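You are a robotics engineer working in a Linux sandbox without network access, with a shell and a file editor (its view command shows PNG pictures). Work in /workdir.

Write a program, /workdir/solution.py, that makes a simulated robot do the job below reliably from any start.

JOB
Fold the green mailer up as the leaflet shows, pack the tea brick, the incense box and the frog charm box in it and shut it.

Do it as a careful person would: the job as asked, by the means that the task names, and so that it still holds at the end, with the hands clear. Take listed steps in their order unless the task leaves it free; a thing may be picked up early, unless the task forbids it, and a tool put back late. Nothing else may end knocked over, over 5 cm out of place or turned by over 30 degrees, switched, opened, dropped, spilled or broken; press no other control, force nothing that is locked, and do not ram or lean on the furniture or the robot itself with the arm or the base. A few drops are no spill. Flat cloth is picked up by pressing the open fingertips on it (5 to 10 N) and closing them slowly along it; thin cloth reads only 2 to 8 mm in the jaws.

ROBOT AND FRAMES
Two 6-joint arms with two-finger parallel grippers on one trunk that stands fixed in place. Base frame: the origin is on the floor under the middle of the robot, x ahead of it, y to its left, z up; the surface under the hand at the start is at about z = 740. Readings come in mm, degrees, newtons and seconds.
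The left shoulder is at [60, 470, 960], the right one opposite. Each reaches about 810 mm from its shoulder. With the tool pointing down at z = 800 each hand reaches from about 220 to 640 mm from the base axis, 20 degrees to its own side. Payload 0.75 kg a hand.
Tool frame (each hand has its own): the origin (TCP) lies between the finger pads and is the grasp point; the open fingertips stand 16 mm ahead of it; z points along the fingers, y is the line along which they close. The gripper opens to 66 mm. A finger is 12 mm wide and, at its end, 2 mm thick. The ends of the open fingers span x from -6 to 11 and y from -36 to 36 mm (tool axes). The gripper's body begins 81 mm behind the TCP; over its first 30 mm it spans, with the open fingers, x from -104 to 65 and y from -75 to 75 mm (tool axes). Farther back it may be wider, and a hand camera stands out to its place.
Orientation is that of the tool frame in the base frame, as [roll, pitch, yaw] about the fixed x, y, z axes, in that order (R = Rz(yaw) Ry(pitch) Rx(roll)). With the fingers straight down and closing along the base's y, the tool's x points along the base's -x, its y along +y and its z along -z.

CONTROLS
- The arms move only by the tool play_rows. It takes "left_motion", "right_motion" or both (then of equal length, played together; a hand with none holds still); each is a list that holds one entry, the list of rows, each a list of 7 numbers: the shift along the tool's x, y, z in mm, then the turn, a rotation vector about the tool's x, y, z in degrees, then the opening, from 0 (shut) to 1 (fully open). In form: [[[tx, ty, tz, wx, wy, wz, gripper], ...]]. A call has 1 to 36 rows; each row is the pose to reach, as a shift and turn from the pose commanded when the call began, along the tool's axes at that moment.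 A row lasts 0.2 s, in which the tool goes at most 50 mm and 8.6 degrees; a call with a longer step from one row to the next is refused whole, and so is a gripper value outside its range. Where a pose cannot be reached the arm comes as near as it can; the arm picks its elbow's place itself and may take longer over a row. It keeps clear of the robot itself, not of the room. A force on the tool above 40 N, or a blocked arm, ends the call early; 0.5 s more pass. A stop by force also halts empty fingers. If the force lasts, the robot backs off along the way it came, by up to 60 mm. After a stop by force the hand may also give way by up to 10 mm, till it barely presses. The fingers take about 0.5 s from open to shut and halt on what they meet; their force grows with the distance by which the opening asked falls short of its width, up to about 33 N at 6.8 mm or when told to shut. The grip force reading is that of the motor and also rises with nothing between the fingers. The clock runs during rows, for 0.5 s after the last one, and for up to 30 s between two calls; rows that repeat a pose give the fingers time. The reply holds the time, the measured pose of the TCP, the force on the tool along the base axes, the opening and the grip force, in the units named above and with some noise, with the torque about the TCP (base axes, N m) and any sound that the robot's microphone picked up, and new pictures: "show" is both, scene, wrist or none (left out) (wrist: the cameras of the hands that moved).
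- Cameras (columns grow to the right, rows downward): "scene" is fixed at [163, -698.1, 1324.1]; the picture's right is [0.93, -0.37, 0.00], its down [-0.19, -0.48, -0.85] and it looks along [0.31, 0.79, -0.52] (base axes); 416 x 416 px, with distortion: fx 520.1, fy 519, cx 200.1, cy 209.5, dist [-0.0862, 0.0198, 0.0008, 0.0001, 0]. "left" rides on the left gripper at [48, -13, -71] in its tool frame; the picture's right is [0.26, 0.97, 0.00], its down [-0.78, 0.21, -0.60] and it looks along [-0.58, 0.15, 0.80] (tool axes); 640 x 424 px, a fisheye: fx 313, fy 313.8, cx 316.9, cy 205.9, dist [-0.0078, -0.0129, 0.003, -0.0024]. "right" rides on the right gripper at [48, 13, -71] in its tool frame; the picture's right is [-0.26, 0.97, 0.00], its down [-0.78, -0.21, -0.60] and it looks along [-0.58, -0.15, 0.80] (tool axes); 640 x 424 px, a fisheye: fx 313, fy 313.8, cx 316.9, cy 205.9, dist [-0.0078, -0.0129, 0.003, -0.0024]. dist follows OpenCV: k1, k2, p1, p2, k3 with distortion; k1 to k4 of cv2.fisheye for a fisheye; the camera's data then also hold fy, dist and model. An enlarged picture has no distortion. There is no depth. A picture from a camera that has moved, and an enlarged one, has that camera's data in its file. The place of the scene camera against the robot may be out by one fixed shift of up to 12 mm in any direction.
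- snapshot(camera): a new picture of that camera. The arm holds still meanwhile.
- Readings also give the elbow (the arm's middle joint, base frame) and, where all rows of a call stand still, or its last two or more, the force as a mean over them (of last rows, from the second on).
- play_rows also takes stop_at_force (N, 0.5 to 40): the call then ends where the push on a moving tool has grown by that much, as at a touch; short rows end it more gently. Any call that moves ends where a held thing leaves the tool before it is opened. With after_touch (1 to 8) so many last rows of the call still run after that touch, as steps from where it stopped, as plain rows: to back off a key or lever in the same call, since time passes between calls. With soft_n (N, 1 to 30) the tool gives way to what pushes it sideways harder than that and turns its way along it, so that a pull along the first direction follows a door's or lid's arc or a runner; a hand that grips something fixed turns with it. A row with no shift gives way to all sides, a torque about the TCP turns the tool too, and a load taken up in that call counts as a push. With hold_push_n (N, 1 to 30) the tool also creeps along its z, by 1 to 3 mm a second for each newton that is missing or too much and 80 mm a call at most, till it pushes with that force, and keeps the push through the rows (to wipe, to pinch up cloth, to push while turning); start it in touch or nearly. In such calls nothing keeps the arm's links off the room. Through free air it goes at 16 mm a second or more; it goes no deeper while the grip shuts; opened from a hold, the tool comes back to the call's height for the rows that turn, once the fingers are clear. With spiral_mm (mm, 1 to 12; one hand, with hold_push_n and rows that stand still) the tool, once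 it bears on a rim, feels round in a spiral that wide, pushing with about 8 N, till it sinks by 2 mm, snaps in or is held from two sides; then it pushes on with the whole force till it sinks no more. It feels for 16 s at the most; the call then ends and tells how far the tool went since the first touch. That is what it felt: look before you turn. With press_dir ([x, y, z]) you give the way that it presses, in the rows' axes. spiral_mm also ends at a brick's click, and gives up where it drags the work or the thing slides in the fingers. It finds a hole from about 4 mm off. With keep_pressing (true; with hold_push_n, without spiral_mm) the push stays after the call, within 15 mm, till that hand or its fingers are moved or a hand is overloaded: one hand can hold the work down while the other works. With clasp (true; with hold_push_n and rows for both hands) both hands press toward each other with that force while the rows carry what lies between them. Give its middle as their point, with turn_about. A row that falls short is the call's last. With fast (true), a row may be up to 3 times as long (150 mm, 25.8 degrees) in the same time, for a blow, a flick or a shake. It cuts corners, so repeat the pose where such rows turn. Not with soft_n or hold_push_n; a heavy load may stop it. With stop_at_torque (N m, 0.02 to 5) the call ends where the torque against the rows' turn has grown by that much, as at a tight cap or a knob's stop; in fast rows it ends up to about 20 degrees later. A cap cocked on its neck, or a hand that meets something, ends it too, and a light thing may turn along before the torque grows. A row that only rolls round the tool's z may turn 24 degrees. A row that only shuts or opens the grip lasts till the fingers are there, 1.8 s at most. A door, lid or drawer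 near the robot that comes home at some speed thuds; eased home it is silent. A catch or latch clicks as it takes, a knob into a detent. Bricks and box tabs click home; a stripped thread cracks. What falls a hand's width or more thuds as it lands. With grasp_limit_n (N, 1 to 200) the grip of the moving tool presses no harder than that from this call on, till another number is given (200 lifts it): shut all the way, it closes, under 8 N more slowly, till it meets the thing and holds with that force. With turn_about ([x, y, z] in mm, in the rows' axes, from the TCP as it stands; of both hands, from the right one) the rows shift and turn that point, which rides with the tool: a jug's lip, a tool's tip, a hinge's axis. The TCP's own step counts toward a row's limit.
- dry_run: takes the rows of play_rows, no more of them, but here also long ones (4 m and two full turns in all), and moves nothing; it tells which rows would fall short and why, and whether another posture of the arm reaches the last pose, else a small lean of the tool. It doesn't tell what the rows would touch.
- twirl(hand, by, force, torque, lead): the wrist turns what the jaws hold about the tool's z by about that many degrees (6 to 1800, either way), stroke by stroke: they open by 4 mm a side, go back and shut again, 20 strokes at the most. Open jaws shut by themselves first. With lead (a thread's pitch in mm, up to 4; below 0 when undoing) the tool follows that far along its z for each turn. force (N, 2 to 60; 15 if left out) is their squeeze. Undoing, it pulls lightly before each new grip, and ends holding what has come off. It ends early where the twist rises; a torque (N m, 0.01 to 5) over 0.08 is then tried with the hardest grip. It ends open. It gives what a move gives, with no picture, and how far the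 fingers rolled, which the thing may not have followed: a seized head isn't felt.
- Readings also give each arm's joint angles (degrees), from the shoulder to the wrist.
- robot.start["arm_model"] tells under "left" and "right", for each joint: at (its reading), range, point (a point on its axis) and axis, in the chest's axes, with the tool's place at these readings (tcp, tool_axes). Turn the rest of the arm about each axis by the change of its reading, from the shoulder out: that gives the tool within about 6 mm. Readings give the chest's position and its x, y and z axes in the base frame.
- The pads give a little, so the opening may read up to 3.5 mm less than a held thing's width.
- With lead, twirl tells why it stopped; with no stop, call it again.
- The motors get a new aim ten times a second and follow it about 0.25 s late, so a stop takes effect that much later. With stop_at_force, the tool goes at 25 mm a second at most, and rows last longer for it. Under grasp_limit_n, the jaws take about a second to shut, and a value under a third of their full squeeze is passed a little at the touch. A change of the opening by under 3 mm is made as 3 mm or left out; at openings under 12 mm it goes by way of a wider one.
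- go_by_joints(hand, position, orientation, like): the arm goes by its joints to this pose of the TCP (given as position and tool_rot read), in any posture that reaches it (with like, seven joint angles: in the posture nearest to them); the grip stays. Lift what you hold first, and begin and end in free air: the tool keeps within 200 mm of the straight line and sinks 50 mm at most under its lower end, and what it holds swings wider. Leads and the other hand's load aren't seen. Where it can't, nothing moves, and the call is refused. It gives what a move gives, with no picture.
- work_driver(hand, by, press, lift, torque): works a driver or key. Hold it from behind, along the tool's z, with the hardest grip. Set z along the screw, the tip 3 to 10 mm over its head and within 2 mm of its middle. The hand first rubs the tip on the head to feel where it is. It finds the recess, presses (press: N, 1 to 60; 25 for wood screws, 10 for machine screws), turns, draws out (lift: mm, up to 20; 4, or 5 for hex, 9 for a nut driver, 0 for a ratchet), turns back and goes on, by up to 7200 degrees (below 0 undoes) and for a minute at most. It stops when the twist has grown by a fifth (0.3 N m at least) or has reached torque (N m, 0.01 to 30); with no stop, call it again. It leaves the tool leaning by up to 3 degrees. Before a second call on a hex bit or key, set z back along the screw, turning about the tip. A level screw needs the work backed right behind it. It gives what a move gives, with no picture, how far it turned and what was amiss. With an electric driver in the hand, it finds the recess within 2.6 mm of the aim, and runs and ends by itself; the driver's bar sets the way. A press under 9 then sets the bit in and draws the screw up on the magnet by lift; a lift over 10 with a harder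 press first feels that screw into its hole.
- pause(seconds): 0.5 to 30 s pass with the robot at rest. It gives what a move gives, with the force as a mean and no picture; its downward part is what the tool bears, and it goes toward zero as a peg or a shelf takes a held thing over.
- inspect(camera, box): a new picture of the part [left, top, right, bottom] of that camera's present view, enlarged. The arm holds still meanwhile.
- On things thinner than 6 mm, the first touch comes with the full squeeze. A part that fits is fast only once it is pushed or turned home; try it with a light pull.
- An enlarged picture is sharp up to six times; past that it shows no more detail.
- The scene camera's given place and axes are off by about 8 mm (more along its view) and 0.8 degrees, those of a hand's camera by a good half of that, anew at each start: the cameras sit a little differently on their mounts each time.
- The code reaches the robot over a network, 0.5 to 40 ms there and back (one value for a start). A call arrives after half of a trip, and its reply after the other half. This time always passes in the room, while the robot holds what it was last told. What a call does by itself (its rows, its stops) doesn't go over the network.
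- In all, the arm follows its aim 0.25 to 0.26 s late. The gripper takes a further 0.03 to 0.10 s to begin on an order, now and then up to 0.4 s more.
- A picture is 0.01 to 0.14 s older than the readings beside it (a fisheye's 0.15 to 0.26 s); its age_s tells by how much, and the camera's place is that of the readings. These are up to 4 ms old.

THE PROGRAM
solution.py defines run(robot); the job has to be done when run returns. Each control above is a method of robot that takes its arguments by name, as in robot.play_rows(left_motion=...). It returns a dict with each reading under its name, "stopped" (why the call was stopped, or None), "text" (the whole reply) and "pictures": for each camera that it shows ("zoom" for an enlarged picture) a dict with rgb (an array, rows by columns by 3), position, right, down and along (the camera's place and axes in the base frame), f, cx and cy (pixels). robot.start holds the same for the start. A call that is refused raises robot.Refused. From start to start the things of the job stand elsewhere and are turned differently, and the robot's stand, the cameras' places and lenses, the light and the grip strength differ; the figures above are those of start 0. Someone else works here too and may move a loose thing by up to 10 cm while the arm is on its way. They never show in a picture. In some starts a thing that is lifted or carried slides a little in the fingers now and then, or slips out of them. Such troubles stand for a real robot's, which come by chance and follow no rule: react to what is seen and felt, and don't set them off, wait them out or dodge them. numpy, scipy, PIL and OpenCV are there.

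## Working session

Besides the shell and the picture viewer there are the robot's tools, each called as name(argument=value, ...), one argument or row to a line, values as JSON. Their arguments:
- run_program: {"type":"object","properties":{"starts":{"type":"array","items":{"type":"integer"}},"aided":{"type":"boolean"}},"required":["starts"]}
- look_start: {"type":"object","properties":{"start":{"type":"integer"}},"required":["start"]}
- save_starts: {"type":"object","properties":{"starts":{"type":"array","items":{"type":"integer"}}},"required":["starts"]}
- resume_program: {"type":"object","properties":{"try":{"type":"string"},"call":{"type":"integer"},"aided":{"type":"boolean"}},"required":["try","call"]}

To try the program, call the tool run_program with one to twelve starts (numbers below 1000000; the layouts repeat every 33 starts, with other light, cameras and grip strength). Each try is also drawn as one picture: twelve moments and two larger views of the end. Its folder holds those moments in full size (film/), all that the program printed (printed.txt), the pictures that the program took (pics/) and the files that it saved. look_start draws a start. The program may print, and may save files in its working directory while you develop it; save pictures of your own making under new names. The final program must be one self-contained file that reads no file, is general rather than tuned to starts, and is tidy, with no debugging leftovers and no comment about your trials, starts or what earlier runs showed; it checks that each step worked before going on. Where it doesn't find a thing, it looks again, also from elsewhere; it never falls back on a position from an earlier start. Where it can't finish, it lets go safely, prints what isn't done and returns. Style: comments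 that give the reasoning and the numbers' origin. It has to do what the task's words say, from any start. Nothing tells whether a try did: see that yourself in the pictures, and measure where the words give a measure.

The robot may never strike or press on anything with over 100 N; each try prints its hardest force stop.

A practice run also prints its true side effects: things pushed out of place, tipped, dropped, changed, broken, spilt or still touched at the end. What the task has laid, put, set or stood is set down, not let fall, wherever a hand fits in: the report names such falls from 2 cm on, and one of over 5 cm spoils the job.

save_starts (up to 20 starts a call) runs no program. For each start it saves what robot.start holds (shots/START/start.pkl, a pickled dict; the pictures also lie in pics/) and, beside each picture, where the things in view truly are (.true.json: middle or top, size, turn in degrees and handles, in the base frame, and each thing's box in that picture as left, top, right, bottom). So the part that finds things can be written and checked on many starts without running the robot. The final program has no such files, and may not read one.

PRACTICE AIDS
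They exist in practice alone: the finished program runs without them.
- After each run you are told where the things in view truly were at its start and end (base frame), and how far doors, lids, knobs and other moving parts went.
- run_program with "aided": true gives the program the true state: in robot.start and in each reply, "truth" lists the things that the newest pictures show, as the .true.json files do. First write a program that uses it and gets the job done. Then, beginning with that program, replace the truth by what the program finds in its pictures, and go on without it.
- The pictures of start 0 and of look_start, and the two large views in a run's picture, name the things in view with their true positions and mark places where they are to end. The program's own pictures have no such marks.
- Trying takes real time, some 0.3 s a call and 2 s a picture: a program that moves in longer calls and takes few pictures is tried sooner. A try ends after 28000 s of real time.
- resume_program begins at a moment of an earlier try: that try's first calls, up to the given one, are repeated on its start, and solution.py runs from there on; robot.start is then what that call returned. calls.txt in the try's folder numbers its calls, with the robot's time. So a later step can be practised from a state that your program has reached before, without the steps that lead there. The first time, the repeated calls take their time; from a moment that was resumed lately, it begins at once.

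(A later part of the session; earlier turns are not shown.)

run_program(
  starts=[88,89,90,91,92,94,96,97,114,115],
  aided=true,
)

```text
start 88: the program ran to its end; ended at 1954 s after 674 calls; force stops 0; side effects: none; picture: runs/119_start88/film.png
truly, at the start (base frame, mm): green mailer middle [340.0, 6.0, 741.0], turned -85.0 degrees; tea brick middle [444.0, 275.0, 748.0], turned 142.0 degrees; green mailer inside top [344.0, 7.0, 743.0], turned -85.0 degrees; incense box middle [358.0, -316.0, 748.0], turned 128.0 degrees; frog charm box middle [476.0, -252.0, 748.0], turned 73.0 degrees; green mailer left outer wall middle [329.0, 128.0, 741.0], turned to -0.0 degrees (shut 90.0, open 0.0); green mailer right inner wall middle [358.0, -188.0, 741.0], turned to -0.0 degrees (shut 90.0, open 0.0); green mailer left wall top middle [326.0, 164.0, 741.0], turned to -0.0 degrees (shut 90.0, open 0.0); green mailer right wall top middle [354.0, -152.0, 741.0], turned to -0.0 degrees (shut 90.0, open 0.0); green mailer left inner wall middle [323.0, 200.0, 741.0], turned to -0.0 degrees (shut 90.0, open 0.0); green mailer left front ear middle [248.0, 106.0, 741.0], turned to -0.0 degrees (shut 90.0, open 0.0); green mailer left back ear middle [413.0, 120.0, 741.0], turned to 0.0 degrees (shut 90.0, open 0.0); green mailer right outer wall middle [351.0, -115.0, 741.0], turned to -0.0 degrees (shut 90.0, open 0.0); green mailer right back ear middle [432.0, -93.0, 741.0], turned to 0.0 degrees (shut 90.0, open 0.0); green mailer right front ear middle [268.0, -108.0, 741.0], turned to -0.0 degrees (shut 90.0, open 0.0); green mailer front wall middle [257.0, -1.0, 741.0], turned to 0.0 degrees (shut 90.0, open 0.0)
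truly, at the end (base frame, mm): green mailer right wall top middle [400.0, -78.0, 808.0], turned to 90.7 degrees (shut 90.0, open 0.0); green mailer left wall top middle [415.0, 92.0, 808.0], turned to 94.7 degrees (shut 90.0, open 0.0); green mailer right outer wall middle [400.0, -81.0, 775.0], turned to 89.6 degrees (shut 90.0, open 0.0); green mailer right lid wing middle [403.0, -69.0, 782.0], turned to 90.3 degrees (shut 90.0, open 0.0); green mailer left outer wall middle [416.0, 96.0, 775.0], turned to 89.6 degrees (shut 90.0, open 0.0); green mailer left lid wing middle [417.0, 84.0, 782.0], turned to 90.4 degrees (shut 90.0, open 0.0); green mailer right inner wall middle [401.0, -74.0, 776.0], turned to 88.7 degrees (shut 90.0, open 0.0); green mailer left inner wall middle [415.0, 88.0, 775.0], turned to 84.7 degrees (shut 90.0, open 0.0); green mailer lid middle [408.0, 7.0, 806.0], turned to 91.5 degrees (shut 90.0, open 0.0); green mailer front wall middle [357.0, 12.0, 775.0], turned to 89.2 degrees (shut 90.0, open 0.0); green mailer back wall middle [458.0, 3.0, 775.0], turned to 91.1 degrees (shut 90.0, open 0.0); small yellow cup middle [360.0, -500.0, 759.0], turned -90.0 degrees; white mug lid middle [345.0, 490.0, 755.0], turned -90.0 degrees; small teal cup middle [450.0, -500.0, 759.0], turned -90.0 degrees; small white cup middle [540.0, -500.0, 759.0], turned -90.0 degrees; clear cover middle [490.0, 565.0, 796.0], turned -90.0 degrees
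truly, parts that move: green mailer left outer wall turns from 90 (shut) to 0 (open) degrees: -0 at the start, -0 to 90.4 on the way, 89.6 at the end; green mailer right inner wall turns from 90 (shut) to 0 (open) degrees: -0 at the start, -0 to 114.1 on the way, 88.7 at the end; green mailer left wall top turns from 90 (shut) to 0 (open) degrees: -0 at the start, -0.3 to 106.6 on the way, 94.7 at the end; green mailer right wall top turns from 90 (shut) to 0 (open) degrees: -0 at the start, -0.4 to 97.8 on the way, 90.7 at the end; green mailer left inner wall turns from 90 (shut) to 0 (open) degrees: -0 at the start, -0 to 112.7 on the way, 84.7 at the end; green mailer left front ear turns from 90 (shut) to 0 (open) degrees: -0 at the start, -28.4 to 171.6 on the way, 89.4 at the end; green mailer left back ear turns from 90 (shut) to 0 (open) degrees: 0 at the start, -29.2 to 170.5 on the way, 89.5 at the end; green mailer right outer wall turns from 90 (shut) to 0 (open) degrees: -0 at the start, -0.3 to 90.4 on the way, 89.6 at the end
END 674 1953.6

start 89: the program ran to its end; ended at 2077 s after 724 calls; force stops 0; side effects: none; picture: runs/119_start89/film.png
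truly, at the start (base frame, mm): green mailer middle [365.0, 117.0, 741.0], turned -81.0 degrees; tea brick middle [466.0, 354.0, 748.0], turned -22.0 degrees; green mailer inside top [369.0, 118.0, 743.0], turned -81.0 degrees; incense box middle [575.0, -132.0, 748.0], turned 123.0 degrees; frog charm box middle [525.0, -42.0, 748.0], turned -141.0 degrees; green mailer right inner wall middle [394.0, -75.0, 741.0], turned to -0.0 degrees (shut 90.0, open 0.0); green mailer right wall top middle [389.0, -40.0, 741.0], turned to -0.0 degrees (shut 90.0, open 0.0); green mailer right outer wall middle [383.0, -3.0, 741.0], turned to -0.0 degrees (shut 90.0, open 0.0); green mailer right front ear middle [299.0, -1.0, 741.0], turned to -0.0 degrees (shut 90.0, open 0.0); green mailer right back ear middle [463.0, 24.0, 741.0], turned to 0.0 degrees (shut 90.0, open 0.0); green mailer left outer wall middle [347.0, 238.0, 741.0], turned to -0.0 degrees (shut 90.0, open 0.0); green mailer left wall top middle [341.0, 274.0, 741.0], turned to -0.0 degrees (shut 90.0, open 0.0); green mailer left back ear middle [430.0, 236.0, 741.0], turned to 0.0 degrees (shut 90.0, open 0.0); green mailer left front ear middle [267.0, 211.0, 741.0], turned to -0.0 degrees (shut 90.0, open 0.0); green mailer left inner wall middle [336.0, 310.0, 741.0], turned to -0.0 degrees (shut 90.0, open 0.0); green mailer front wall middle [282.0, 105.0, 741.0], turned to 0.0 degrees (shut 90.0, open 0.0)
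truly, at the end (base frame, mm): green mailer left wall top middle [396.0, 80.0, 808.0], turned to 94.8 degrees (shut 90.0, open 0.0); green mailer right wall top middle [390.0, -90.0, 808.0], turned to 94.3 degrees (shut 90.0, open 0.0); green mailer left outer wall middle [396.0, 84.0, 775.0], turned to 89.6 degrees (shut 90.0, open 0.0); green mailer left lid wing middle [397.0, 71.0, 782.0], turned to 93.1 degrees (shut 90.0, open 0.0); green mailer left inner wall middle [396.0, 77.0, 775.0], turned to 84.5 degrees (shut 90.0, open 0.0); green mailer right outer wall middle [390.0, -93.0, 775.0], turned to 89.6 degrees (shut 90.0, open 0.0); green mailer right lid wing middle [392.0, -81.0, 782.0], turned to 91.2 degrees (shut 90.0, open 0.0); green mailer right inner wall middle [390.0, -86.0, 775.0], turned to 85.1 degrees (shut 90.0, open 0.0); small yellow cup middle [360.0, -350.0, 759.0], turned -90.0 degrees; small teal cup middle [450.0, -350.0, 759.0], turned -90.0 degrees; green mailer lid middle [393.0, -5.0, 806.0], turned to 91.5 degrees (shut 90.0, open 0.0); green mailer front wall middle [342.0, -3.0, 775.0], turned to 89.2 degrees (shut 90.0, open 0.0); green mailer tuck flap middle [345.0, -3.0, 774.0], turned to 88.1 degrees (shut 90.0, open 0.0); small white cup middle [540.0, -350.0, 759.0], turned -90.0 degrees; green mailer back wall middle [443.0, -7.0, 775.0], turned to 91.1 degrees (shut 90.0, open 0.0); stepped side middle [475.0, -440.0, 811.0], turned -90.0 degrees
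truly, parts that move: green mailer right inner wall turns from 90 (shut) to 0 (open) degrees: -0 at the start, -0 to 111.8 on the way, 85.1 at the end; green mailer right wall top turns from 90 (shut) to 0 (open) degrees: -0 at the start, -0.3 to 107.8 on the way, 94.3 at the end; green mailer right outer wall turns from 90 (shut) to 0 (open) degrees: -0 at the start, -0.1 to 90.4 on the way, 89.6 at the end; green mailer right front ear turns from 90 (shut) to 0 (open) degrees: -0 at the start, -25.6 to 169.6 on the way, 89.4 at the end; green mailer right back ear turns from 90 (shut) to 0 (open) degrees: 0 at the start, -29.5 to 167.9 on the way, 89.5 at the end; green mailer left outer wall turns from 90 (shut) to 0 (open) degrees: -0 at the start, -0 to 90.5 on the way, 89.6 at the end; green mailer left wall top turns from 90 (shut) to 0 (open) degrees: -0 at the start, -0.8 to 115.6 on the way, 94.8 at the end; green mailer left back ear turns from 90 (shut) to 0 (open) degrees: 0 at the start, -29.5 to 169.8 on the way, 89.5 at the end
END 724 2077.1

start 90: the program ran to its end; ended at 2035 s after 702 calls; force stops 0; side effects: none; picture: runs/119_start90/film.png
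truly, at the start (base frame, mm): green mailer middle [339.0, 6.0, 741.0], turned -117.0 degrees; tea brick middle [572.0, 203.0, 748.0], turned -3.0 degrees; green mailer inside top [343.0, 5.0, 743.0], turned -117.0 degrees; incense box middle [509.0, -306.0, 748.0], turned 166.0 degrees; frog charm box middle [409.0, -312.0, 748.0], turned -116.0 degrees; green mailer left front ear middle [313.0, 139.0, 741.0], turned to -0.0 degrees (shut 90.0, open 0.0); green mailer left outer wall middle [394.0, 115.0, 741.0], turned to -0.0 degrees (shut 90.0, open 0.0); green mailer right wall top middle [267.0, -135.0, 741.0], turned to -0.0 degrees (shut 90.0, open 0.0); green mailer right inner wall middle [251.0, -168.0, 741.0], turned to -0.0 degrees (shut 90.0, open 0.0); green mailer right back ear middle [364.0, -126.0, 741.0], turned to 0.0 degrees (shut 90.0, open 0.0); green mailer right outer wall middle [284.0, -103.0, 741.0], turned to -0.0 degrees (shut 90.0, open 0.0); green mailer left wall top middle [410.0, 148.0, 741.0], turned to -0.0 degrees (shut 90.0, open 0.0); green mailer front wall middle [264.0, 44.0, 741.0], turned to 0.0 degrees (shut 90.0, open 0.0); green mailer left inner wall middle [427.0, 180.0, 741.0], turned to -0.0 degrees (shut 90.0, open 0.0); green mailer left back ear middle [461.0, 65.0, 741.0], turned to 0.0 degrees (shut 90.0, open 0.0); green mailer right lid wing middle [441.0, -159.0, 741.0], turned to 0.0 degrees (shut 90.0, open 0.0)
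truly, at the end (base frame, mm): green mailer right wall top middle [408.0, -85.0, 808.0], turned to 92.7 degrees (shut 90.0, open 0.0); green mailer left wall top middle [402.0, 86.0, 808.0], turned to 94.9 degrees (shut 90.0, open 0.0); green mailer right outer wall middle [408.0, -88.0, 775.0], turned to 89.6 degrees (shut 90.0, open 0.0); green mailer left outer wall middle [402.0, 89.0, 775.0], turned to 89.6 degrees (shut 90.0, open 0.0); green mailer right lid wing middle [410.0, -75.0, 782.0], turned to 92.3 degrees (shut 90.0, open 0.0); green mailer left lid wing middle [404.0, 76.0, 782.0], turned to 92.4 degrees (shut 90.0, open 0.0); green mailer right inner wall middle [408.0, -81.0, 776.0], turned to 86.7 degrees (shut 90.0, open 0.0); green mailer left inner wall middle [402.0, 82.0, 775.0], turned to 84.5 degrees (shut 90.0, open 0.0); green mailer lid middle [405.0, 1.0, 806.0], turned to 91.5 degrees (shut 90.0, open 0.0); green mailer front wall middle [354.0, -1.0, 775.0], turned to 89.2 degrees (shut 90.0, open 0.0); green mailer tuck flap middle [357.0, -1.0, 774.0], turned to 88.1 degrees (shut 90.0, open 0.0); green mailer back wall middle [455.0, 2.0, 775.0], turned to 91.1 degrees (shut 90.0, open 0.0); white mug lid middle [345.0, 490.0, 755.0], turned -90.0 degrees; small yellow cup middle [360.0, -500.0, 759.0], turned -90.0 degrees; small teal cup middle [450.0, -500.0, 759.0], turned -90.0 degrees; small white cup middle [540.0, -500.0, 759.0], turned -90.0 degrees
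truly, parts that move: green mailer left front ear turns from 90 (shut) to 0 (open) degrees: -0 at the start, -24.7 to 171.7 on the way, 89.4 at the end; green mailer left outer wall turns from 90 (shut) to 0 (open) degrees: -0 at the start, -0.2 to 90.4 on the way, 89.6 at the end; green mailer right wall top turns from 90 (shut) to 0 (open) degrees: -0 at the start, -0.7 to 113.2 on the way, 92.7 at the end; green mailer right inner wall turns from 90 (shut) to 0 (open) degrees: -0 at the start, -0 to 109.9 on the way, 86.7 at the end; green mailer right back ear turns from 90 (shut) to 0 (open) degrees: 0 at the start, -28.1 to 171 on the way, 89.5 at the end; green mailer right outer wall turns from 90 (shut) to 0 (open) degrees: -0 at the start, -0 to 90.4 on the way, 89.6 at the end; green mailer left wall top turns from 90 (shut) to 0 (open) degrees: -0 at the start, -0.5 to 118 on the way, 94.9 at the end; green mailer front wall turns from 90 (shut) to 0 (open) degrees: 0 at the start, 0 to 147.7 on the way, 89.2 at the end
END 702 2035.3

start 91: the program ran to its end; ended at 1901 s after 635 calls; force stops 0; side effects: none; picture: runs/119_start91/film.png
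truly, at the start (base frame, mm): green mailer middle [298.0, 32.0, 741.0], turned -69.0 degrees; tea brick middle [406.0, 322.0, 748.0], turned -40.0 degrees; green mailer inside top [302.0, 33.0, 743.0], turned -69.0 degrees; incense box middle [542.0, -233.0, 748.0], turned 124.0 degrees; frog charm box middle [325.0, -260.0, 748.0], turned 68.0 degrees; green mailer right inner wall middle [368.0, -150.0, 741.0], turned to -0.0 degrees (shut 90.0, open 0.0); green mailer right wall top middle [355.0, -116.0, 741.0], turned to -0.0 degrees (shut 90.0, open 0.0); green mailer left back ear middle [336.0, 161.0, 741.0], turned to 0.0 degrees (shut 90.0, open 0.0); green mailer back wall middle [376.0, 62.0, 741.0], turned to -0.0 degrees (shut 90.0, open 0.0); green mailer right outer wall middle [342.0, -82.0, 741.0], turned to -0.0 degrees (shut 90.0, open 0.0); green mailer left outer wall middle [254.0, 145.0, 741.0], turned to -0.0 degrees (shut 90.0, open 0.0); green mailer left lid wing middle [416.0, 186.0, 741.0], turned to 0.0 degrees (shut 90.0, open 0.0); green mailer left wall top middle [240.0, 180.0, 741.0], turned to -0.0 degrees (shut 90.0, open 0.0); green mailer right front ear middle [260.0, -98.0, 741.0], turned to -0.0 degrees (shut 90.0, open 0.0); green mailer lid middle [453.0, 92.0, 741.0], turned to -0.0 degrees (shut 90.0, open 0.0); green mailer right back ear middle [414.0, -38.0, 741.0], turned to 0.0 degrees (shut 90.0, open 0.0)
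truly, at the end (base frame, mm): green mailer middle [397.0, -2.0, 741.0], turned -91.0 degrees; tea brick middle [228.0, 292.0, 748.0], turned -86.0 degrees; green mailer inside top [401.0, -2.0, 743.0], turned -91.0 degrees; incense box middle [542.0, -233.0, 748.0], turned 124.0 degrees; frog charm box middle [493.0, -309.0, 748.0], turned 134.0 degrees; green mailer right lid wing middle [445.0, -105.0, 857.0], turned to 1.3 degrees (shut 90.0, open 0.0); green mailer left lid wing middle [450.0, 98.0, 857.0], turned to 0.1 degrees (shut 90.0, open 0.0); green mailer left wall top middle [399.0, 83.0, 808.0], turned to 94.3 degrees (shut 90.0, open 0.0); green mailer right wall top middle [395.0, -88.0, 809.0], turned to 87.2 degrees (shut 90.0, open 0.0); green mailer tuck flap middle [445.0, -3.0, 936.0], turned to 6.3 degrees (shut 90.0, open 0.0); green mailer left front ear middle [370.0, 83.0, 774.0], turned to 89.4 degrees (shut 90.0, open 0.0); green mailer left outer wall middle [399.0, 86.0, 775.0], turned to 89.6 degrees (shut 90.0, open 0.0); green mailer left inner wall middle [399.0, 79.0, 775.0], turned to 85.0 degrees (shut 90.0, open 0.0); green mailer right outer wall middle [395.0, -91.0, 775.0], turned to 89.6 degrees (shut 90.0, open 0.0); green mailer right inner wall middle [395.0, -84.0, 776.0], turned to 92.2 degrees (shut 90.0, open 0.0); green mailer left back ear middle [427.0, 82.0, 774.0], turned to 89.4 degrees (shut 90.0, open 0.0)
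truly, parts that move: green mailer right inner wall turns from 90 (shut) to 0 (open) degrees: -0 at the start, -0 to 112.2 on the way, 92.2 at the end; green mailer right wall top turns from 90 (shut) to 0 (open) degrees: -0 at the start, -0.5 to 107.5 on the way, 87.2 at the end; green mailer left back ear turns from 90 (shut) to 0 (open) degrees: 0 at the start, -28.4 to 172 on the way, 89.4 at the end; green mailer back wall turns from 90 (shut) to 0 (open) degrees: -0 at the start, -0 to 149 on the way, 89.4 at the end; green mailer right outer wall turns from 90 (shut) to 0 (open) degrees: -0 at the start, -0.6 to 90.4 on the way, 89.6 at the end; green mailer left outer wall turns from 90 (shut) to 0 (open) degrees: -0 at the start, -0 to 90.4 on the way, 89.6 at the end; green mailer left lid wing turns from 90 (shut) to 0 (open) degrees: 0 at the start, 0 to 0.1 on the way, 0.1 at the end; green mailer left wall top turns from 90 (shut) to 0 (open) degrees: -0 at the start, -0.3 to 113 on the way, 94.3 at the end
FAIL 635 Trouble('the tea brick is not to be seen')

start 92: the program ran to its end; ended at 1948 s after 669 calls; force stops 0; side effects: none; picture: runs/119_start92/film.png
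truly, at the start (base frame, mm): green mailer middle [270.0, -117.0, 741.0], turned -104.0 degrees; tea brick middle [521.0, 165.0, 748.0], turned -107.0 degrees; green mailer inside top [274.0, -118.0, 743.0], turned -104.0 degrees; incense box middle [504.0, -309.0, 748.0], turned 30.0 degrees; frog charm box middle [329.0, -368.0, 748.0], turned 126.0 degrees; green mailer left outer wall middle [298.0, 1.0, 741.0], turned to -0.0 degrees (shut 90.0, open 0.0); green mailer left wall top middle [307.0, 37.0, 741.0], turned to -0.0 degrees (shut 90.0, open 0.0); green mailer left front ear middle [214.0, 6.0, 741.0], turned to -0.0 degrees (shut 90.0, open 0.0); green mailer left back ear middle [375.0, -33.0, 741.0], turned to 0.0 degrees (shut 90.0, open 0.0); green mailer left inner wall middle [315.0, 72.0, 741.0], turned to -0.0 degrees (shut 90.0, open 0.0); green mailer front wall middle [188.0, -98.0, 741.0], turned to 0.0 degrees (shut 90.0, open 0.0); green mailer back wall middle [351.0, -137.0, 741.0], turned to -0.0 degrees (shut 90.0, open 0.0); green mailer left lid wing middle [455.0, -57.0, 741.0], turned to 0.0 degrees (shut 90.0, open 0.0); green mailer lid middle [431.0, -156.0, 741.0], turned to -0.0 degrees (shut 90.0, open 0.0); green mailer right outer wall middle [241.0, -236.0, 741.0], turned to -0.0 degrees (shut 90.0, open 0.0); green mailer right front ear middle [164.0, -202.0, 741.0], turned to -0.0 degrees (shut 90.0, open 0.0)
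truly, at the end (base frame, mm): green mailer right wall top middle [394.0, -95.0, 809.0], turned to 89.8 degrees (shut 90.0, open 0.0); green mailer left wall top middle [414.0, 74.0, 809.0], turned to 89.1 degrees (shut 90.0, open 0.0); green mailer right outer wall middle [394.0, -98.0, 775.0], turned to 89.6 degrees (shut 90.0, open 0.0); green mailer right lid wing middle [397.0, -85.0, 782.0], turned to 93.6 degrees (shut 90.0, open 0.0); green mailer right inner wall middle [395.0, -91.0, 776.0], turned to 89.6 degrees (shut 90.0, open 0.0); green mailer left outer wall middle [414.0, 78.0, 775.0], turned to 89.6 degrees (shut 90.0, open 0.0); green mailer left inner wall middle [413.0, 71.0, 776.0], turned to 90.3 degrees (shut 90.0, open 0.0); green mailer left lid wing middle [415.0, 64.0, 782.0], turned to 94.0 degrees (shut 90.0, open 0.0); green mailer lid middle [404.0, -10.0, 806.0], turned to 91.5 degrees (shut 90.0, open 0.0); green mailer front wall middle [353.0, -4.0, 775.0], turned to 89.2 degrees (shut 90.0, open 0.0); green mailer back wall middle [454.0, -16.0, 775.0], turned to 91.1 degrees (shut 90.0, open 0.0); white mug lid middle [295.0, 440.0, 755.0], turned -90.0 degrees; clear cover middle [440.0, 515.0, 796.0], turned -90.0 degrees; steel infuser middle [295.0, 530.0, 760.0], turned -90.0 degrees; small teal cup middle [400.0, -550.0, 759.0], turned -90.0 degrees; small yellow cup middle [310.0, -550.0, 759.0], turned -90.0 degrees
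truly, parts that move: green mailer left outer wall turns from 90 (shut) to 0 (open) degrees: -0 at the start, -0 to 90.4 on the way, 89.6 at the end; green mailer left wall top turns from 90 (shut) to 0 (open) degrees: -0 at the start, -0.7 to 110.7 on the way, 89.1 at the end; green mailer left front ear turns from 90 (shut) to 0 (open) degrees: -0 at the start, -27.7 to 171.5 on the way, 89.6 at the end; green mailer left back ear turns from 90 (shut) to 0 (open) degrees: 0 at the start, -28.5 to 171.4 on the way, 89.4 at the end; green mailer left inner wall turns from 90 (shut) to 0 (open) degrees: -0 at the start, -0 to 111.3 on the way, 90.3 at the end; green mailer front wall turns from 90 (shut) to 0 (open) degrees: 0 at the start, 0 to 148.7 on the way, 89.2 at the end; green mailer back wall turns from 90 (shut) to 0 (open) degrees: -0 at the start, -0 to 149 on the way, 91.1 at the end; green mailer left lid wing turns from 90 (shut) to 0 (open) degrees: 0 at the start, 0 to 169.4 on the way, 94 at the end
END 669 1948.0

start 94: the program ran to its end; ended at 2041 s after 712 calls; force stops 0; side effects: none; picture: runs/119_start94/film.png
truly, at the start (base frame, mm): green mailer middle [334.0, 52.0, 741.0], turned -87.0 degrees; tea brick middle [481.0, 293.0, 748.0], turned -70.0 degrees; green mailer inside top [338.0, 52.0, 743.0], turned -87.0 degrees; incense box middle [513.0, -136.0, 748.0], turned 24.0 degrees; frog charm box middle [485.0, -242.0, 748.0], turned 136.0 degrees; green mailer right wall top middle [341.0, -107.0, 741.0], turned to -0.0 degrees (shut 90.0, open 0.0); green mailer right outer wall middle [339.0, -70.0, 741.0], turned to -0.0 degrees (shut 90.0, open 0.0); green mailer right inner wall middle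 [343.0, -143.0, 741.0], turned to -0.0 degrees (shut 90.0, open 0.0); green mailer right front ear middle [256.0, -59.0, 741.0], turned to -0.0 degrees (shut 90.0, open 0.0); green mailer right back ear middle [421.0, -51.0, 741.0], turned to 0.0 degrees (shut 90.0, open 0.0); green mailer left wall top middle [327.0, 211.0, 741.0], turned to -0.0 degrees (shut 90.0, open 0.0); green mailer left outer wall middle [329.0, 174.0, 741.0], turned to -0.0 degrees (shut 90.0, open 0.0); green mailer left back ear middle [412.0, 163.0, 741.0], turned to 0.0 degrees (shut 90.0, open 0.0); green mailer left inner wall middle [325.0, 247.0, 741.0], turned to -0.0 degrees (shut 90.0, open 0.0); green mailer front wall middle [250.0, 48.0, 741.0], turned to 0.0 degrees (shut 90.0, open 0.0); green mailer back wall middle [418.0, 56.0, 741.0], turned to -0.0 degrees (shut 90.0, open 0.0)
truly, at the end (base frame, mm): green mailer right wall top middle [400.0, -104.0, 808.0], turned to 92.5 degrees (shut 90.0, open 0.0); green mailer left wall top middle [415.0, 65.0, 809.0], turned to 89.1 degrees (shut 90.0, open 0.0); green mailer right outer wall middle [399.0, -108.0, 775.0], turned to 89.6 degrees (shut 90.0, open 0.0); green mailer right lid wing middle [403.0, -95.0, 782.0], turned to 92.7 degrees (shut 90.0, open 0.0); green mailer right inner wall middle [400.0, -101.0, 776.0], turned to 86.9 degrees (shut 90.0, open 0.0); green mailer left outer wall middle [415.0, 69.0, 775.0], turned to 89.6 degrees (shut 90.0, open 0.0); green mailer left lid wing middle [416.0, 56.0, 782.0], turned to 92.0 degrees (shut 90.0, open 0.0); green mailer left inner wall middle [415.0, 61.0, 776.0], turned to 90.3 degrees (shut 90.0, open 0.0); green mailer lid middle [408.0, -20.0, 806.0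], turned to 91.5 degrees (shut 90.0, open 0.0); green mailer front wall middle [357.0, -15.0, 775.0], turned to 89.2 degrees (shut 90.0, open 0.0); green mailer back wall middle [457.0, -24.0, 775.0], turned to 91.1 degrees (shut 90.0, open 0.0); small teal cup middle [400.0, -450.0, 759.0], turned -90.0 degrees; small yellow cup middle [310.0, -450.0, 759.0], turned -90.0 degrees; small white cup middle [490.0, -450.0, 759.0], turned -90.0 degrees; stepped side middle [425.0, -540.0, 811.0], turned -90.0 degrees; white mug lid middle [295.0, 540.0, 755.0], turned -90.0 degrees
truly, parts that move: green mailer right wall top turns from 90 (shut) to 0 (open) degrees: -0 at the start, -0.1 to 108.1 on the way, 92.5 at the end; green mailer right outer wall turns from 90 (shut) to 0 (open) degrees: -0 at the start, -0 to 90.4 on the way, 89.6 at the end; green mailer right inner wall turns from 90 (shut) to 0 (open) degrees: -0 at the start, -0 to 115.7 on the way, 86.9 at the end; green mailer right front ear turns from 90 (shut) to 0 (open) degrees: -0 at the start, -34.2 to 171.5 on the way, 89.4 at the end; green mailer right back ear turns from 90 (shut) to 0 (open) degrees: 0 at the start, -33.2 to 166.2 on the way, 89.4 at the end; green mailer left wall top turns from 90 (shut) to 0 (open) degrees: -0 at the start, -0.2 to 99.7 on the way, 89.1 at the end; green mailer left outer wall turns from 90 (shut) to 0 (open) degrees: -0 at the start, -0.2 to 90.4 on the way, 89.6 at the end; green mailer left back ear turns from 90 (shut) to 0 (open) degrees: 0 at the start, -33.2 to 172 on the way, 89.5 at the end
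END 712 2040.6

start 96: the program ran to its end; ended at 1910 s after 670 calls; force stops 0; side effects: none; picture: runs/119_start96/film.png
truly, at the start (base frame, mm): green mailer middle [310.0, -38.0, 741.0], turned -84.0 degrees; tea brick middle [512.0, 290.0, 748.0], turned 165.0 degrees; green mailer inside top [314.0, -38.0, 743.0], turned -84.0 degrees; incense box middle [460.0, -271.0, 748.0], turned -6.0 degrees; frog charm box middle [613.0, -210.0, 748.0], turned 70.0 degrees; green mailer left back ear middle [380.0, 77.0, 741.0], turned to 0.0 degrees (shut 90.0, open 0.0); green mailer left lid wing middle [463.0, 81.0, 741.0], turned to 0.0 degrees (shut 90.0, open 0.0); green mailer left wall top middle [292.0, 120.0, 741.0], turned to -0.0 degrees (shut 90.0, open 0.0); green mailer left inner wall middle [288.0, 155.0, 741.0], turned to -0.0 degrees (shut 90.0, open 0.0); green mailer left outer wall middle [296.0, 83.0, 741.0], turned to -0.0 degrees (shut 90.0, open 0.0); green mailer back wall middle [393.0, -29.0, 741.0], turned to -0.0 degrees (shut 90.0, open 0.0); green mailer lid middle [475.0, -20.0, 741.0], turned to -0.0 degrees (shut 90.0, open 0.0); green mailer left front ear middle [216.0, 59.0, 741.0], turned to -0.0 degrees (shut 90.0, open 0.0); green mailer right outer wall middle [323.0, -160.0, 741.0], turned to -0.0 degrees (shut 90.0, open 0.0); green mailer right wall top middle [327.0, -196.0, 741.0], turned to -0.0 degrees (shut 90.0, open 0.0); green mailer right front ear middle [239.0, -154.0, 741.0], turned to -0.0 degrees (shut 90.0, open 0.0)
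truly, at the end (base frame, mm): green mailer right wall top middle [401.0, -75.0, 808.0], turned to 94.8 degrees (shut 90.0, open 0.0); green mailer left wall top middle [411.0, 95.0, 808.0], turned to 94.8 degrees (shut 90.0, open 0.0); green mailer right outer wall middle [401.0, -78.0, 775.0], turned to 89.6 degrees (shut 90.0, open 0.0); green mailer right lid wing middle [403.0, -67.0, 782.0], turned to 89.2 degrees (shut 90.0, open 0.0); green mailer left outer wall middle [411.0, 99.0, 775.0], turned to 89.6 degrees (shut 90.0, open 0.0); green mailer right inner wall middle [401.0, -71.0, 775.0], turned to 84.6 degrees (shut 90.0, open 0.0); green mailer left lid wing middle [412.0, 86.0, 782.0], turned to 92.5 degrees (shut 90.0, open 0.0); green mailer left inner wall middle [410.0, 92.0, 775.0], turned to 84.5 degrees (shut 90.0, open 0.0); green mailer lid middle [406.0, 10.0, 806.0], turned to 91.5 degrees (shut 90.0, open 0.0); green mailer front wall middle [355.0, 13.0, 775.0], turned to 89.2 degrees (shut 90.0, open 0.0); green mailer tuck flap middle [358.0, 13.0, 774.0], turned to 88.1 degrees (shut 90.0, open 0.0); small yellow cup middle [360.0, -450.0, 759.0], turned -90.0 degrees; green mailer back wall middle [456.0, 8.0, 775.0], turned to 91.1 degrees (shut 90.0, open 0.0); small teal cup middle [450.0, -450.0, 759.0], turned -90.0 degrees; small white cup middle [540.0, -450.0, 759.0], turned -90.0 degrees; stepped side middle [475.0, -540.0, 811.0], turned -90.0 degrees
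truly, parts that move: green mailer left back ear turns from 90 (shut) to 0 (open) degrees: 0 at the start, -31.2 to 170.4 on the way, 89.5 at the end; green mailer left lid wing turns from 90 (shut) to 0 (open) degrees: 0 at the start, 0 to 167.4 on the way, 92.5 at the end; green mailer left wall top turns from 90 (shut) to 0 (open) degrees: -0 at the start, -0.2 to 104.3 on the way, 94.8 at the end; green mailer left inner wall turns from 90 (shut) to 0 (open) degrees: -0 at the start, -0 to 113.7 on the way, 84.5 at the end; green mailer left outer wall turns from 90 (shut) to 0 (open) degrees: -0 at the start, -0 to 90.4 on the way, 89.6 at the end; green mailer back wall turns from 90 (shut) to 0 (open) degrees: -0 at the start, -0 to 149.8 on the way, 91.1 at the end; green mailer lid turns from 90 (shut) to 0 (open) degrees: -0 at the start, -2.1 to 91.5 on the way, 91.5 at the end; green mailer left front ear turns from 90 (shut) to 0 (open) degrees: -0 at the start, -28.1 to 171.8 on the way, 89.4 at the end
END 670 1909.6

start 97: the program ran to its end; ended at 1923 s after 674 calls; force stops 0; side effects: none; picture: runs/119_start97/film.png
truly, at the start (base frame, mm): green mailer middle [263.0, -39.0, 741.0], turned -94.0 degrees; tea brick middle [400.0, 332.0, 748.0], turned -1.0 degrees; green mailer inside top [267.0, -39.0, 743.0], turned -94.0 degrees; incense box middle [431.0, -293.0, 748.0], turned -68.0 degrees; frog charm box middle [527.0, -231.0, 748.0], turned 134.0 degrees; green mailer left back ear middle [352.0, 63.0, 741.0], turned to 0.0 degrees (shut 90.0, open 0.0); green mailer left outer wall middle [270.0, 83.0, 741.0], turned to -0.0 degrees (shut 90.0, open 0.0); green mailer left lid wing middle [435.0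, 52.0, 741.0], turned to 0.0 degrees (shut 90.0, open 0.0); green mailer back wall middle [347.0, -44.0, 741.0], turned to -0.0 degrees (shut 90.0, open 0.0); green mailer left wall top middle [273.0, 120.0, 741.0], turned to -0.0 degrees (shut 90.0, open 0.0); green mailer left inner wall middle [275.0, 155.0, 741.0], turned to -0.0 degrees (shut 90.0, open 0.0); green mailer lid middle [429.0, -49.0, 741.0], turned to -0.0 degrees (shut 90.0, open 0.0); green mailer right back ear middle [338.0, -151.0, 741.0], turned to 0.0 degrees (shut 90.0, open 0.0); green mailer left front ear middle [187.0, 73.0, 741.0], turned to -0.0 degrees (shut 90.0, open 0.0); green mailer right lid wing middle [422.0, -151.0, 741.0], turned to 0.0 degrees (shut 90.0, open 0.0); green mailer right wall top middle [253.0, -198.0, 741.0], turned to -0.0 degrees (shut 90.0, open 0.0)
truly, at the end (base frame, mm): green mailer right wall top middle [398.0, -86.0, 808.0], turned to 93.0 degrees (shut 90.0, open 0.0); green mailer left wall top middle [393.0, 85.0, 808.0], turned to 94.8 degrees (shut 90.0, open 0.0); green mailer right outer wall middle [398.0, -89.0, 775.0], turned to 89.6 degrees (shut 90.0, open 0.0); green mailer right lid wing middle [399.0, -76.0, 782.0], turned to 93.4 degrees (shut 90.0, open 0.0); green mailer right inner wall middle [397.0, -82.0, 776.0], turned to 86.4 degrees (shut 90.0, open 0.0); green mailer left outer wall middle [393.0, 88.0, 775.0], turned to 89.6 degrees (shut 90.0, open 0.0); green mailer left lid wing middle [396.0, 76.0, 782.0], turned to 91.1 degrees (shut 90.0, open 0.0); green mailer left inner wall middle [394.0, 81.0, 775.0], turned to 84.6 degrees (shut 90.0, open 0.0); green mailer lid middle [396.0, 0.0, 806.0], turned to 91.5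 degrees (shut 90.0, open 0.0); green mailer front wall middle [345.0, -2.0, 775.0], turned to 89.2 degrees (shut 90.0, open 0.0); green mailer tuck flap middle [348.0, -2.0, 774.0], turned to 88.1 degrees (shut 90.0, open 0.0); green mailer back wall middle [445.0, 1.0, 775.0], turned to 91.1 degrees (shut 90.0, open 0.0); small teal cup middle [400.0, -450.0, 759.0], turned -90.0 degrees; small yellow cup middle [310.0, -450.0, 759.0], turned -90.0 degrees; small white cup middle [490.0, -450.0, 759.0], turned -90.0 degrees; stepped side middle [425.0, -540.0, 811.0], turned -90.0 degrees
truly, parts that move: green mailer left back ear turns from 90 (shut) to 0 (open) degrees: 0 at the start, -30.7 to 171.8 on the way, 89.4 at the end; green mailer left outer wall turns from 90 (shut) to 0 (open) degrees: -0 at the start, -0 to 90.5 on the way, 89.6 at the end; green mailer left lid wing turns from 90 (shut) to 0 (open) degrees: 0 at the start, -0.1 to 169.4 on the way, 91.1 at the end; green mailer back wall turns from 90 (shut) to 0 (open) degrees: -0 at the start, -0 to 149.7 on the way, 91.1 at the end; green mailer left wall top turns from 90 (shut) to 0 (open) degrees: -0 at the start, -0.5 to 109.1 on the way, 94.8 at the end; green mailer left inner wall turns from 90 (shut) to 0 (open) degrees: -0 at the start, -0 to 111.3 on the way, 84.6 at the end; green mailer lid turns from 90 (shut) to 0 (open) degrees: -0 at the start, -2.6 to 91.5 on the way, 91.5 at the end; green mailer right back ear turns from 90 (shut) to 0 (open) degrees: 0 at the start, -30.7 to 172 on the way, 89.5 at the end
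END 674 1923.0

start 114: the program ran to its end; ended at 505 s after 174 calls; force stops 0; side effects: none; picture: runs/119_start114/film.png
truly, at the start (base frame, mm): green mailer middle [300.0, 86.0, 741.0], turned -83.0 degrees; tea brick middle [506.0, 316.0, 748.0], turned 121.0 degrees; green mailer inside top [304.0, 87.0, 743.0], turned -83.0 degrees; incense box middle [563.0, -66.0, 748.0], turned -23.0 degrees; frog charm box middle [420.0, -176.0, 748.0], turned 163.0 degrees; green mailer left back ear middle [369.0, 203.0, 741.0], turned to 0.0 degrees (shut 90.0, open 0.0); green mailer right wall top middle [319.0, -71.0, 741.0], turned to -0.0 degrees (shut 90.0, open 0.0); green mailer left wall top middle [281.0, 244.0, 741.0], turned to -0.0 degrees (shut 90.0, open 0.0); green mailer left outer wall middle [285.0, 207.0, 741.0], turned to -0.0 degrees (shut 90.0, open 0.0); green mailer right outer wall middle [315.0, -35.0, 741.0], turned to -0.0 degrees (shut 90.0, open 0.0); green mailer right inner wall middle [323.0, -107.0, 741.0], turned to -0.0 degrees (shut 90.0, open 0.0); green mailer left inner wall middle [277.0, 280.0, 741.0], turned to -0.0 degrees (shut 90.0, open 0.0); green mailer right back ear middle [395.0, -10.0, 741.0], turned to 0.0 degrees (shut 90.0, open 0.0); green mailer left lid wing middle [452.0, 207.0, 741.0], turned to 0.0 degrees (shut 90.0, open 0.0); green mailer right front ear middle [231.0, -30.0, 741.0], turned to -0.0 degrees (shut 90.0, open 0.0); green mailer left front ear middle [205.0, 183.0, 741.0], turned to -0.0 degrees (shut 90.0, open 0.0)
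truly, at the end (base frame, mm): green mailer middle [222.0, 131.0, 741.0], turned -33.0 degrees; tea brick middle [506.0, 316.0, 748.0], turned 121.0 degrees; green mailer inside top [224.0, 134.0, 743.0], turned -33.0 degrees; incense box middle [450.0, 277.0, 748.0], turned -14.0 degrees; frog charm box middle [504.0, -262.0, 748.0], turned -134.0 degrees; green mailer right lid wing middle [398.0, 215.0, 742.0], turned to 0.0 degrees (shut 90.0, open 0.0); green mailer lid middle [313.0, 270.0, 742.0], turned to -0.0 degrees (shut 90.0, open 0.0); green mailer right back ear middle [357.0, 142.0, 742.0], turned to 0.0 degrees (shut 90.0, open 0.0); green mailer back wall middle [268.0, 201.0, 742.0], turned to 0.0 degrees (shut 90.0, open 0.0); green mailer tuck flap middle [356.0, 336.0, 742.0], turned to 0.0 degrees (shut 90.0, open 0.0); green mailer right outer wall middle [324.0, 64.0, 742.0], turned to 0.0 degrees (shut 90.0, open 0.0); green mailer left lid wing middle [227.0, 325.0, 742.0], turned to 0.0 degrees (shut 90.0, open 0.0); small yellow cup middle [360.0, -400.0, 759.0], turned -90.0 degrees; green mailer right wall top middle [355.0, 44.0, 742.0], turned to 0.0 degrees (shut 90.0, open 0.0); green mailer left back ear middle [177.0, 259.0, 742.0], turned to 0.0 degrees (shut 90.0, open 0.0); small teal cup middle [450.0, -400.0, 759.0], turned -90.0 degrees
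truly, parts that move: green mailer left back ear turns from 90 (shut) to 0 (open) degrees: 0 at the start, 0 to 0 on the way, 0 at the end; green mailer right wall top turns from 90 (shut) to 0 (open) degrees: -0 at the start, -0 to -0 on the way, 0 at the end; green mailer left wall top turns from 90 (shut) to 0 (open) degrees: -0 at the start, -0 to -0 on the way, 0 at the end; green mailer left outer wall turns from 90 (shut) to 0 (open) degrees: -0 at the start, -0 to -0 on the way, -0 at the end; green mailer right outer wall turns from 90 (shut) to 0 (open) degrees: -0 at the start, -0 to -0 on the way, 0 at the end; green mailer right inner wall turns from 90 (shut) to 0 (open) degrees: -0 at the start, -0 to -0 on the way, -0 at the end; green mailer left inner wall turns from 90 (shut) to 0 (open) degrees: -0 at the start, -0 to -0 on the way, -0 at the end; green mailer right back ear turns from 90 (shut) to 0 (open) degrees: 0 at the start, 0 to 0 on the way, 0 at the end
FAIL 174 Trouble('sliding the mailer into place')

start 115: the program ran to its end; ended at 1848 s after 633 calls; force stops 0; side effects: none; picture: runs/119_start115/film.png
truly, at the start (base frame, mm): green mailer middle [330.0, -129.0, 741.0], turned -86.0 degrees; tea brick middle [437.0, 205.0, 748.0], turned -101.0 degrees; green mailer inside top [334.0, -129.0, 743.0], turned -86.0 degrees; incense box middle [341.0, -417.0, 748.0], turned -5.0 degrees; frog charm box middle [468.0, -385.0, 748.0], turned -30.0 degrees; green mailer left outer wall middle [321.0, -8.0, 741.0], turned to -0.0 degrees (shut 90.0, open 0.0); green mailer left front ear middle [240.0, -29.0, 741.0], turned to -0.0 degrees (shut 90.0, open 0.0); green mailer left wall top middle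 [318.0, 29.0, 741.0], turned to -0.0 degrees (shut 90.0, open 0.0); green mailer left inner wall middle [315.0, 65.0, 741.0], turned to -0.0 degrees (shut 90.0, open 0.0); green mailer left back ear middle [404.0, -16.0, 741.0], turned to 0.0 degrees (shut 90.0, open 0.0); green mailer front wall middle [247.0, -136.0, 741.0], turned to 0.0 degrees (shut 90.0, open 0.0); green mailer back wall middle [414.0, -123.0, 741.0], turned to -0.0 degrees (shut 90.0, open 0.0); green mailer left lid wing middle [488.0, -15.0, 741.0], turned to 0.0 degrees (shut 90.0, open 0.0); green mailer right inner wall middle [345.0, -323.0, 741.0], turned to -0.0 degrees (shut 90.0, open 0.0); green mailer right front ear middle [256.0, -242.0, 741.0], turned to -0.0 degrees (shut 90.0, open 0.0); green mailer right wall top middle [342.0, -288.0, 741.0], turned to -0.0 degrees (shut 90.0, open 0.0)
truly, at the end (base frame, mm): green mailer right wall top middle [391.0, -88.0, 808.0], turned to 94.8 degrees (shut 90.0, open 0.0); green mailer left wall top middle [402.0, 82.0, 808.0], turned to 94.0 degrees (shut 90.0, open 0.0); green mailer right outer wall middle [390.0, -92.0, 775.0], turned to 89.6 degrees (shut 90.0, open 0.0); green mailer right lid wing middle [393.0, -78.0, 782.0], turned to 94.2 degrees (shut 90.0, open 0.0); green mailer right inner wall middle [391.0, -84.0, 775.0], turned to 84.6 degrees (shut 90.0, open 0.0); green mailer left outer wall middle [402.0, 85.0, 775.0], turned to 89.6 degrees (shut 90.0, open 0.0); green mailer left lid wing middle [403.0, 72.0, 782.0], turned to 92.7 degrees (shut 90.0, open 0.0); green mailer left inner wall middle [402.0, 78.0, 775.0], turned to 85.4 degrees (shut 90.0, open 0.0); green mailer lid middle [397.0, -3.0, 806.0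], turned to 91.5 degrees (shut 90.0, open 0.0); green mailer front wall middle [345.0, 0.0, 775.0], turned to 89.2 degrees (shut 90.0, open 0.0); green mailer tuck flap middle [348.0, 0.0, 774.0], turned to 88.1 degrees (shut 90.0, open 0.0); green mailer back wall middle [446.0, -7.0, 775.0], turned to 91.1 degrees (shut 90.0, open 0.0); white mug lid middle [295.0, 440.0, 755.0], turned -90.0 degrees; clear cover middle [440.0, 515.0, 796.0], turned -90.0 degrees; steel infuser middle [295.0, 530.0, 760.0], turned -90.0 degrees; small teal cup middle [400.0, -550.0, 759.0], turned -90.0 degrees
truly, parts that move: green mailer left outer wall turns from 90 (shut) to 0 (open) degrees: -0 at the start, -0 to 90.4 on the way, 89.6 at the end; green mailer left front ear turns from 90 (shut) to 0 (open) degrees: -0 at the start, -30.6 to 171.9 on the way, 89.4 at the end; green mailer left wall top turns from 90 (shut) to 0 (open) degrees: -0 at the start, -0.5 to 114.3 on the way, 94 at the end; green mailer left inner wall turns from 90 (shut) to 0 (open) degrees: -0 at the start, -0 to 110.1 on the way, 85.4 at the end; green mailer left back ear turns from 90 (shut) to 0 (open) degrees: 0 at the start, -30.4 to 171.9 on the way, 89.5 at the end; green mailer front wall turns from 90 (shut) to 0 (open) degrees: 0 at the start, 0 to 149.8 on the way, 89.2 at the end; green mailer back wall turns from 90 (shut) to 0 (open) degrees: -0 at the start, -0 to 149.6 on the way, 91.1 at the end; green mailer left lid wing turns from 90 (shut) to 0 (open) degrees: 0 at the start, 0 to 172 on the way, 92.7 at the end
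END 633 1848.0
```

```bash
cd /workdir; cut -c1-210 runs/119_start114/trace.txt | head -90
```

```text
47 tie [300.  86.   7.] [ 4.6  2.4 -0.2]
50 item tea w 0.77 ok 512 318 118 d 1.0 1.0 -3
53 item inc w 0.81 ok 564 -70 345 d -3.9 -4.9 8
53 item fro w 0.78 ok 423 -177 164 d -1.1 -2.3 1
54 == mark cal t 156.4
54 # setting the tea brick aside 1 stage 1 [0] m 305 88 7 
54 # setting the incense box aside 1 stage 0 [0] m 305 88 7 
54      aside incense box [ 550. -250.  740.] 90
54      carry incense box right 14.4
57 item inc w 0.99 ok 568 -66 336 d 0.6 -0.4 -0
57      carry incense box None 0
57      drag incense box [-39. -52.   0.] [ 0.2  0.1 -1. ]
62    dragged at 196 -237 2 miss -8.0 -1.3 -14.1 F -2 -0 -1 gap 0.0 | m 300.0 86.3 7.1 tea 233 202 8 -66/0 inc 264 -121 8 -21/0 fro 86 -275 8 -24/0
67 item tea w 0.80 ok 513 318 118 d 1.5 1.5 -3
70 item fro w 0.80 ok 423 -176 164 d -1.1 -1.8 1
76 item inc w 0.09 no 569 -20 0 d -12.6 -19.8 14
79 item inc w 0.83 ok 581 1 345 d -0.6 1.2 -1
80      carry incense box None 0
80      drag incense box [-9.2 64.3  0. ] [ 0.4 -0.4 -0.8]
85    dragged at 254 -58 19 miss -0.2 -3.5 3.5 F -0 -3 9 gap 0.0 | m 292.9 96.2 14.6 tea 262 159 8 -74/0 inc 249 -105 8 -29/0 fro 54 -296 8 -32/0
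90 item tea w 0.78 ok 513 318 120 d 1.5 1.0 -1
90 item inc w 0.88 ok 566 61 346 d 1.7 2.1 -0
93 item fro w 0.79 ok 423 -176 164 d -1.1 -1.8 1
94      carry incense box None 0
94      drag incense box [-25.6  59.8   0. ] [ 0.3 -0.3 -0.9]
99    dragged at 232 0 19 miss 1.0 -2.1 2.9 F 5 -7 8 gap 0.0 | m 268.0 110.0 24.1 tea 301 91 8 -83/0 inc 239 -107 8 -37/0 fro 22 -323 8 -41/0
104 item tea w 0.78 ok 512 319 120 d 1.0 2.0 -1
104 item inc w 0.91 ok 534 114 346 d -0.4 2.0 -0
107 item fro w 0.80 ok 423 -176 164 d -1.1 -1.8 1
108      carry incense box None 0
108      drag incense box [-25.6  59.8   0. ] [ 0.2 -0.2 -1. ]
113    dragged at 207 56 18 miss 1.1 -2.9 2.0 F -0 -2 8 gap 0.0 | m 239.5 119.2 34.2 tea 331 13 8 87/0 inc 239 -109 8 -47/0 fro -16 -346 8 -51/0
118 item tea w 0.78 ok 512 319 120 d 1.0 2.0 -1
118 item inc w 0.93 ok 504 166 346 d -0.6 1.9 -0
121 item fro w 0.79 ok 423 -176 164 d -1.1 -1.8 1
122      carry incense box None 0
122      drag incense box [-9.2 64.3  0. ] [ 0.2 -0.2 -1. ]
127    dragged at 198 116 18 miss 0.6 -2.7 1.8 F -0 -3 7 gap 0.0 | m 230.9 126.0 45.4 tea 328 -63 8 76/0 inc 245 -111 8 -58/0 fro -82 -347 8 -62/0
132 item tea w 0.78 ok 513 318 118 d 1.5 1.5 -3
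132 item inc w 0.95 ok 487 226 346 d -0.2 1.4 -0
135 item fro w 0.79 ok 423 -176 164 d -1.1 -1.8 1
136      carry incense box None 0
136      drag incense box [-25.6  59.8   0. ] [ 0.2 -0.2 -1. ]
141    dragged at 174 173 18 miss 2.4 -2.4 2.1 F 2 -2 7 gap 0.0 | m 222.2 131.0 56.9 tea 310 -137 8 64/0 inc 247 -112 8 -71/0 fro -149 -333 8 -74/0
146 item tea w 0.77 ok 513 319 120 d 1.5 2.0 -1
146 item inc w 0.94 ok 456 280 347 d 0.1 1.8 1
149 item fro w 0.79 ok 423 -176 164 d -1.1 -1.8 1
150 TROUBLE Trouble('the incense box cannot be gripped') ['<lambda>:2009', 'set_aside:1899', 'move:1857']
152 LOOK 2 0 mis 672 d -0.3 -0.4 0.1 FE+=-35
154 item tea w 0.76 ok 512 318 120 d 0.5 1.0 -1
154 item inc w 0.94 ok 455 278 346 d -0.4 0.3 1
157 item fro w 0.79 ok 424 -176 164 d -0.6 -1.8 1
158 # setting the incense box aside 1 stage 1 [1] m 227 132 57 
158 # setting the frog charm box aside 1 stage 0 [0] m 227 132 57 
158      aside frog charm box [ 510. -260.  740.] 45
158      carry frog charm box right 29.3
160 item fro w 0.91 ok 426 -176 162 d 1.9 -0.8 -1
160      carry frog charm box right 29.3
162 item fro w 0.91 ok 426 -176 162 d 1.9 -0.8 -1
164 item fro w 0.93 ok 426 -176 162 d 2.4 -1.3 -1
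166    gripped at -149 -332 5 miss 0.6 -0.5 0.4 F -3 1 1 gap 43.3 | m 222.2 130.9 56.8 tea 310 -136 8 64/0 inc 247 -111 8 -71/0 fro -148 -334 9 -74/0
167    carried at -178 -451 29 miss -0.2 -0.4 -0.3 F -4 2 -1 gap 43.3 | m 222.2 131.0 56.9 tea 310 -137 8 64/0 inc 247 -111 8 -71/0 fro -175 -452 31 -12/0
171 item fro w 0.91 ok 509 -261 226 d 1.4 -0.2 -0
171 # setting the frog charm box aside 1 stage 1 [1] m 227 132 57 
174 LOOK 2 0 mis 680 d -0.2 -0.5 0.1
174 # sliding the mailer into place 1 stage 0 [0] m 227 132 57 
174 TROUBLE Trouble('the mailer lies out of reach') ['<lambda>:1982', 'slide:1293']
174 # sliding the mailer into place 1 stage 0 [1] m 227 132 57 
174 TROUBLE Trouble('the mailer lies out of reach') ['<lambda>:1982', 'slide:1293']
174 # sliding the mailer into place 1 stage 0 [2] m 227 132 57 
174 TROUBLE Trouble('the mailer lies out of reach') ['<lambda>:1982', 'slide:1293']
174 # sliding the mailer into place 1 stage 0 [3] m 227 132 57 
174 TROUBLE Trouble('the mailer lies out of reach') ['<lambda>:1982', 'slide:1293']
174 # sliding the mailer into place 1 stage 0 [4] m 227 132 57 
174 TROUBLE Trouble('the mailer lies out of reach') ['<lambda>:1982', 'slide:1293']
174 # sliding the mailer into place 1 stage 0 [5] m 227 132 57 
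174 TROUBLE Trouble('sliding the mailer into place') ['trial:2271', 'make_room:2013', 'place_blank:1982', 'achieve:1962']
```

```bash
cd /workdir; awk '/mark make_sides/{f=1} f' runs/119_start91/trace.txt | cut -c1-200; python3 dev/retry.py runs/119_start{88,89,90,92,94,96,97,115}
```

```text
500 == mark make_sides t 1449.8
505 item inc w 0.89 ok 544 -231 124 d -3.5 -0.8 0
505 item fro w 0.74 ok 496 -306 134 d -3.3 0.4 0
508 item tea w 0.82 ok 290 334 270 d 0.3 2.7 -1
509 # packing the tea brick -1 stage 0 [0] m 402 -1 -1 
509      carry tea brick left 27.5
511 item tea w 0.89 ok 290 331 270 d 0.3 0.2 -1
511      carry tea brick left 27.5
513 item tea w 0.89 ok 290 330 270 d 0.8 -0.3 -1
520 item inc w 0.86 ok 543 -232 304 d -5.0 -2.3 -180
520 item fro w 0.73 ok 496 -306 134 d -2.8 -0.1 0
523 item tea w 0.31 no 232 297 270 d 0.1 3.5 -4
542 item tea w 0.27 no 231 296 270 d -0.9 2.0 -4
572 item tea w 0.01 no 330 31 235 d 98.4 -262.8 -39
574 TROUBLE Trouble('the tea brick is not to be seen') ['<lambda>:2065', 'put_in:1909', 'pick:1826', 'is_still_there:1809', 'find_items:2145']
576 look 2 0 mis 0 d 0.2 -0.6 -0.4
581 item inc w 0.89 ok 544 -231 124 d -3.5 -0.8 0
581 item fro w 0.73 ok 496 -306 134 d -2.8 0.4 0
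584 item tea w 0.31 no 232 297 270 d 0.6 3.5 -4
603 item tea w 0.28 no 231 296 270 d -0.9 2.0 -4
613 item tea w 0.09 no 244 302 125 d 12.6 9.0 -149
633 item tea w 0.01 no 330 33 310 d 98.4 -260.3 36
635 TROUBLE Trouble('the tea brick is not to be seen') ['trial:2271', 'pack:2065', 'achieve:1972', 'find_items:2145']
119_start88
119_start89
   79 again setting the incense box asid 1 s0 #1
119_start90
   312 T:the right hand cannot make its stroke') @stand_back_wall,push_over
   318 again standing the back wall up -1 s0 #1
119_start92
   129 again lifting the front wall -1 s0 #1
119_start94
119_start96
119_start97
119_start115
```

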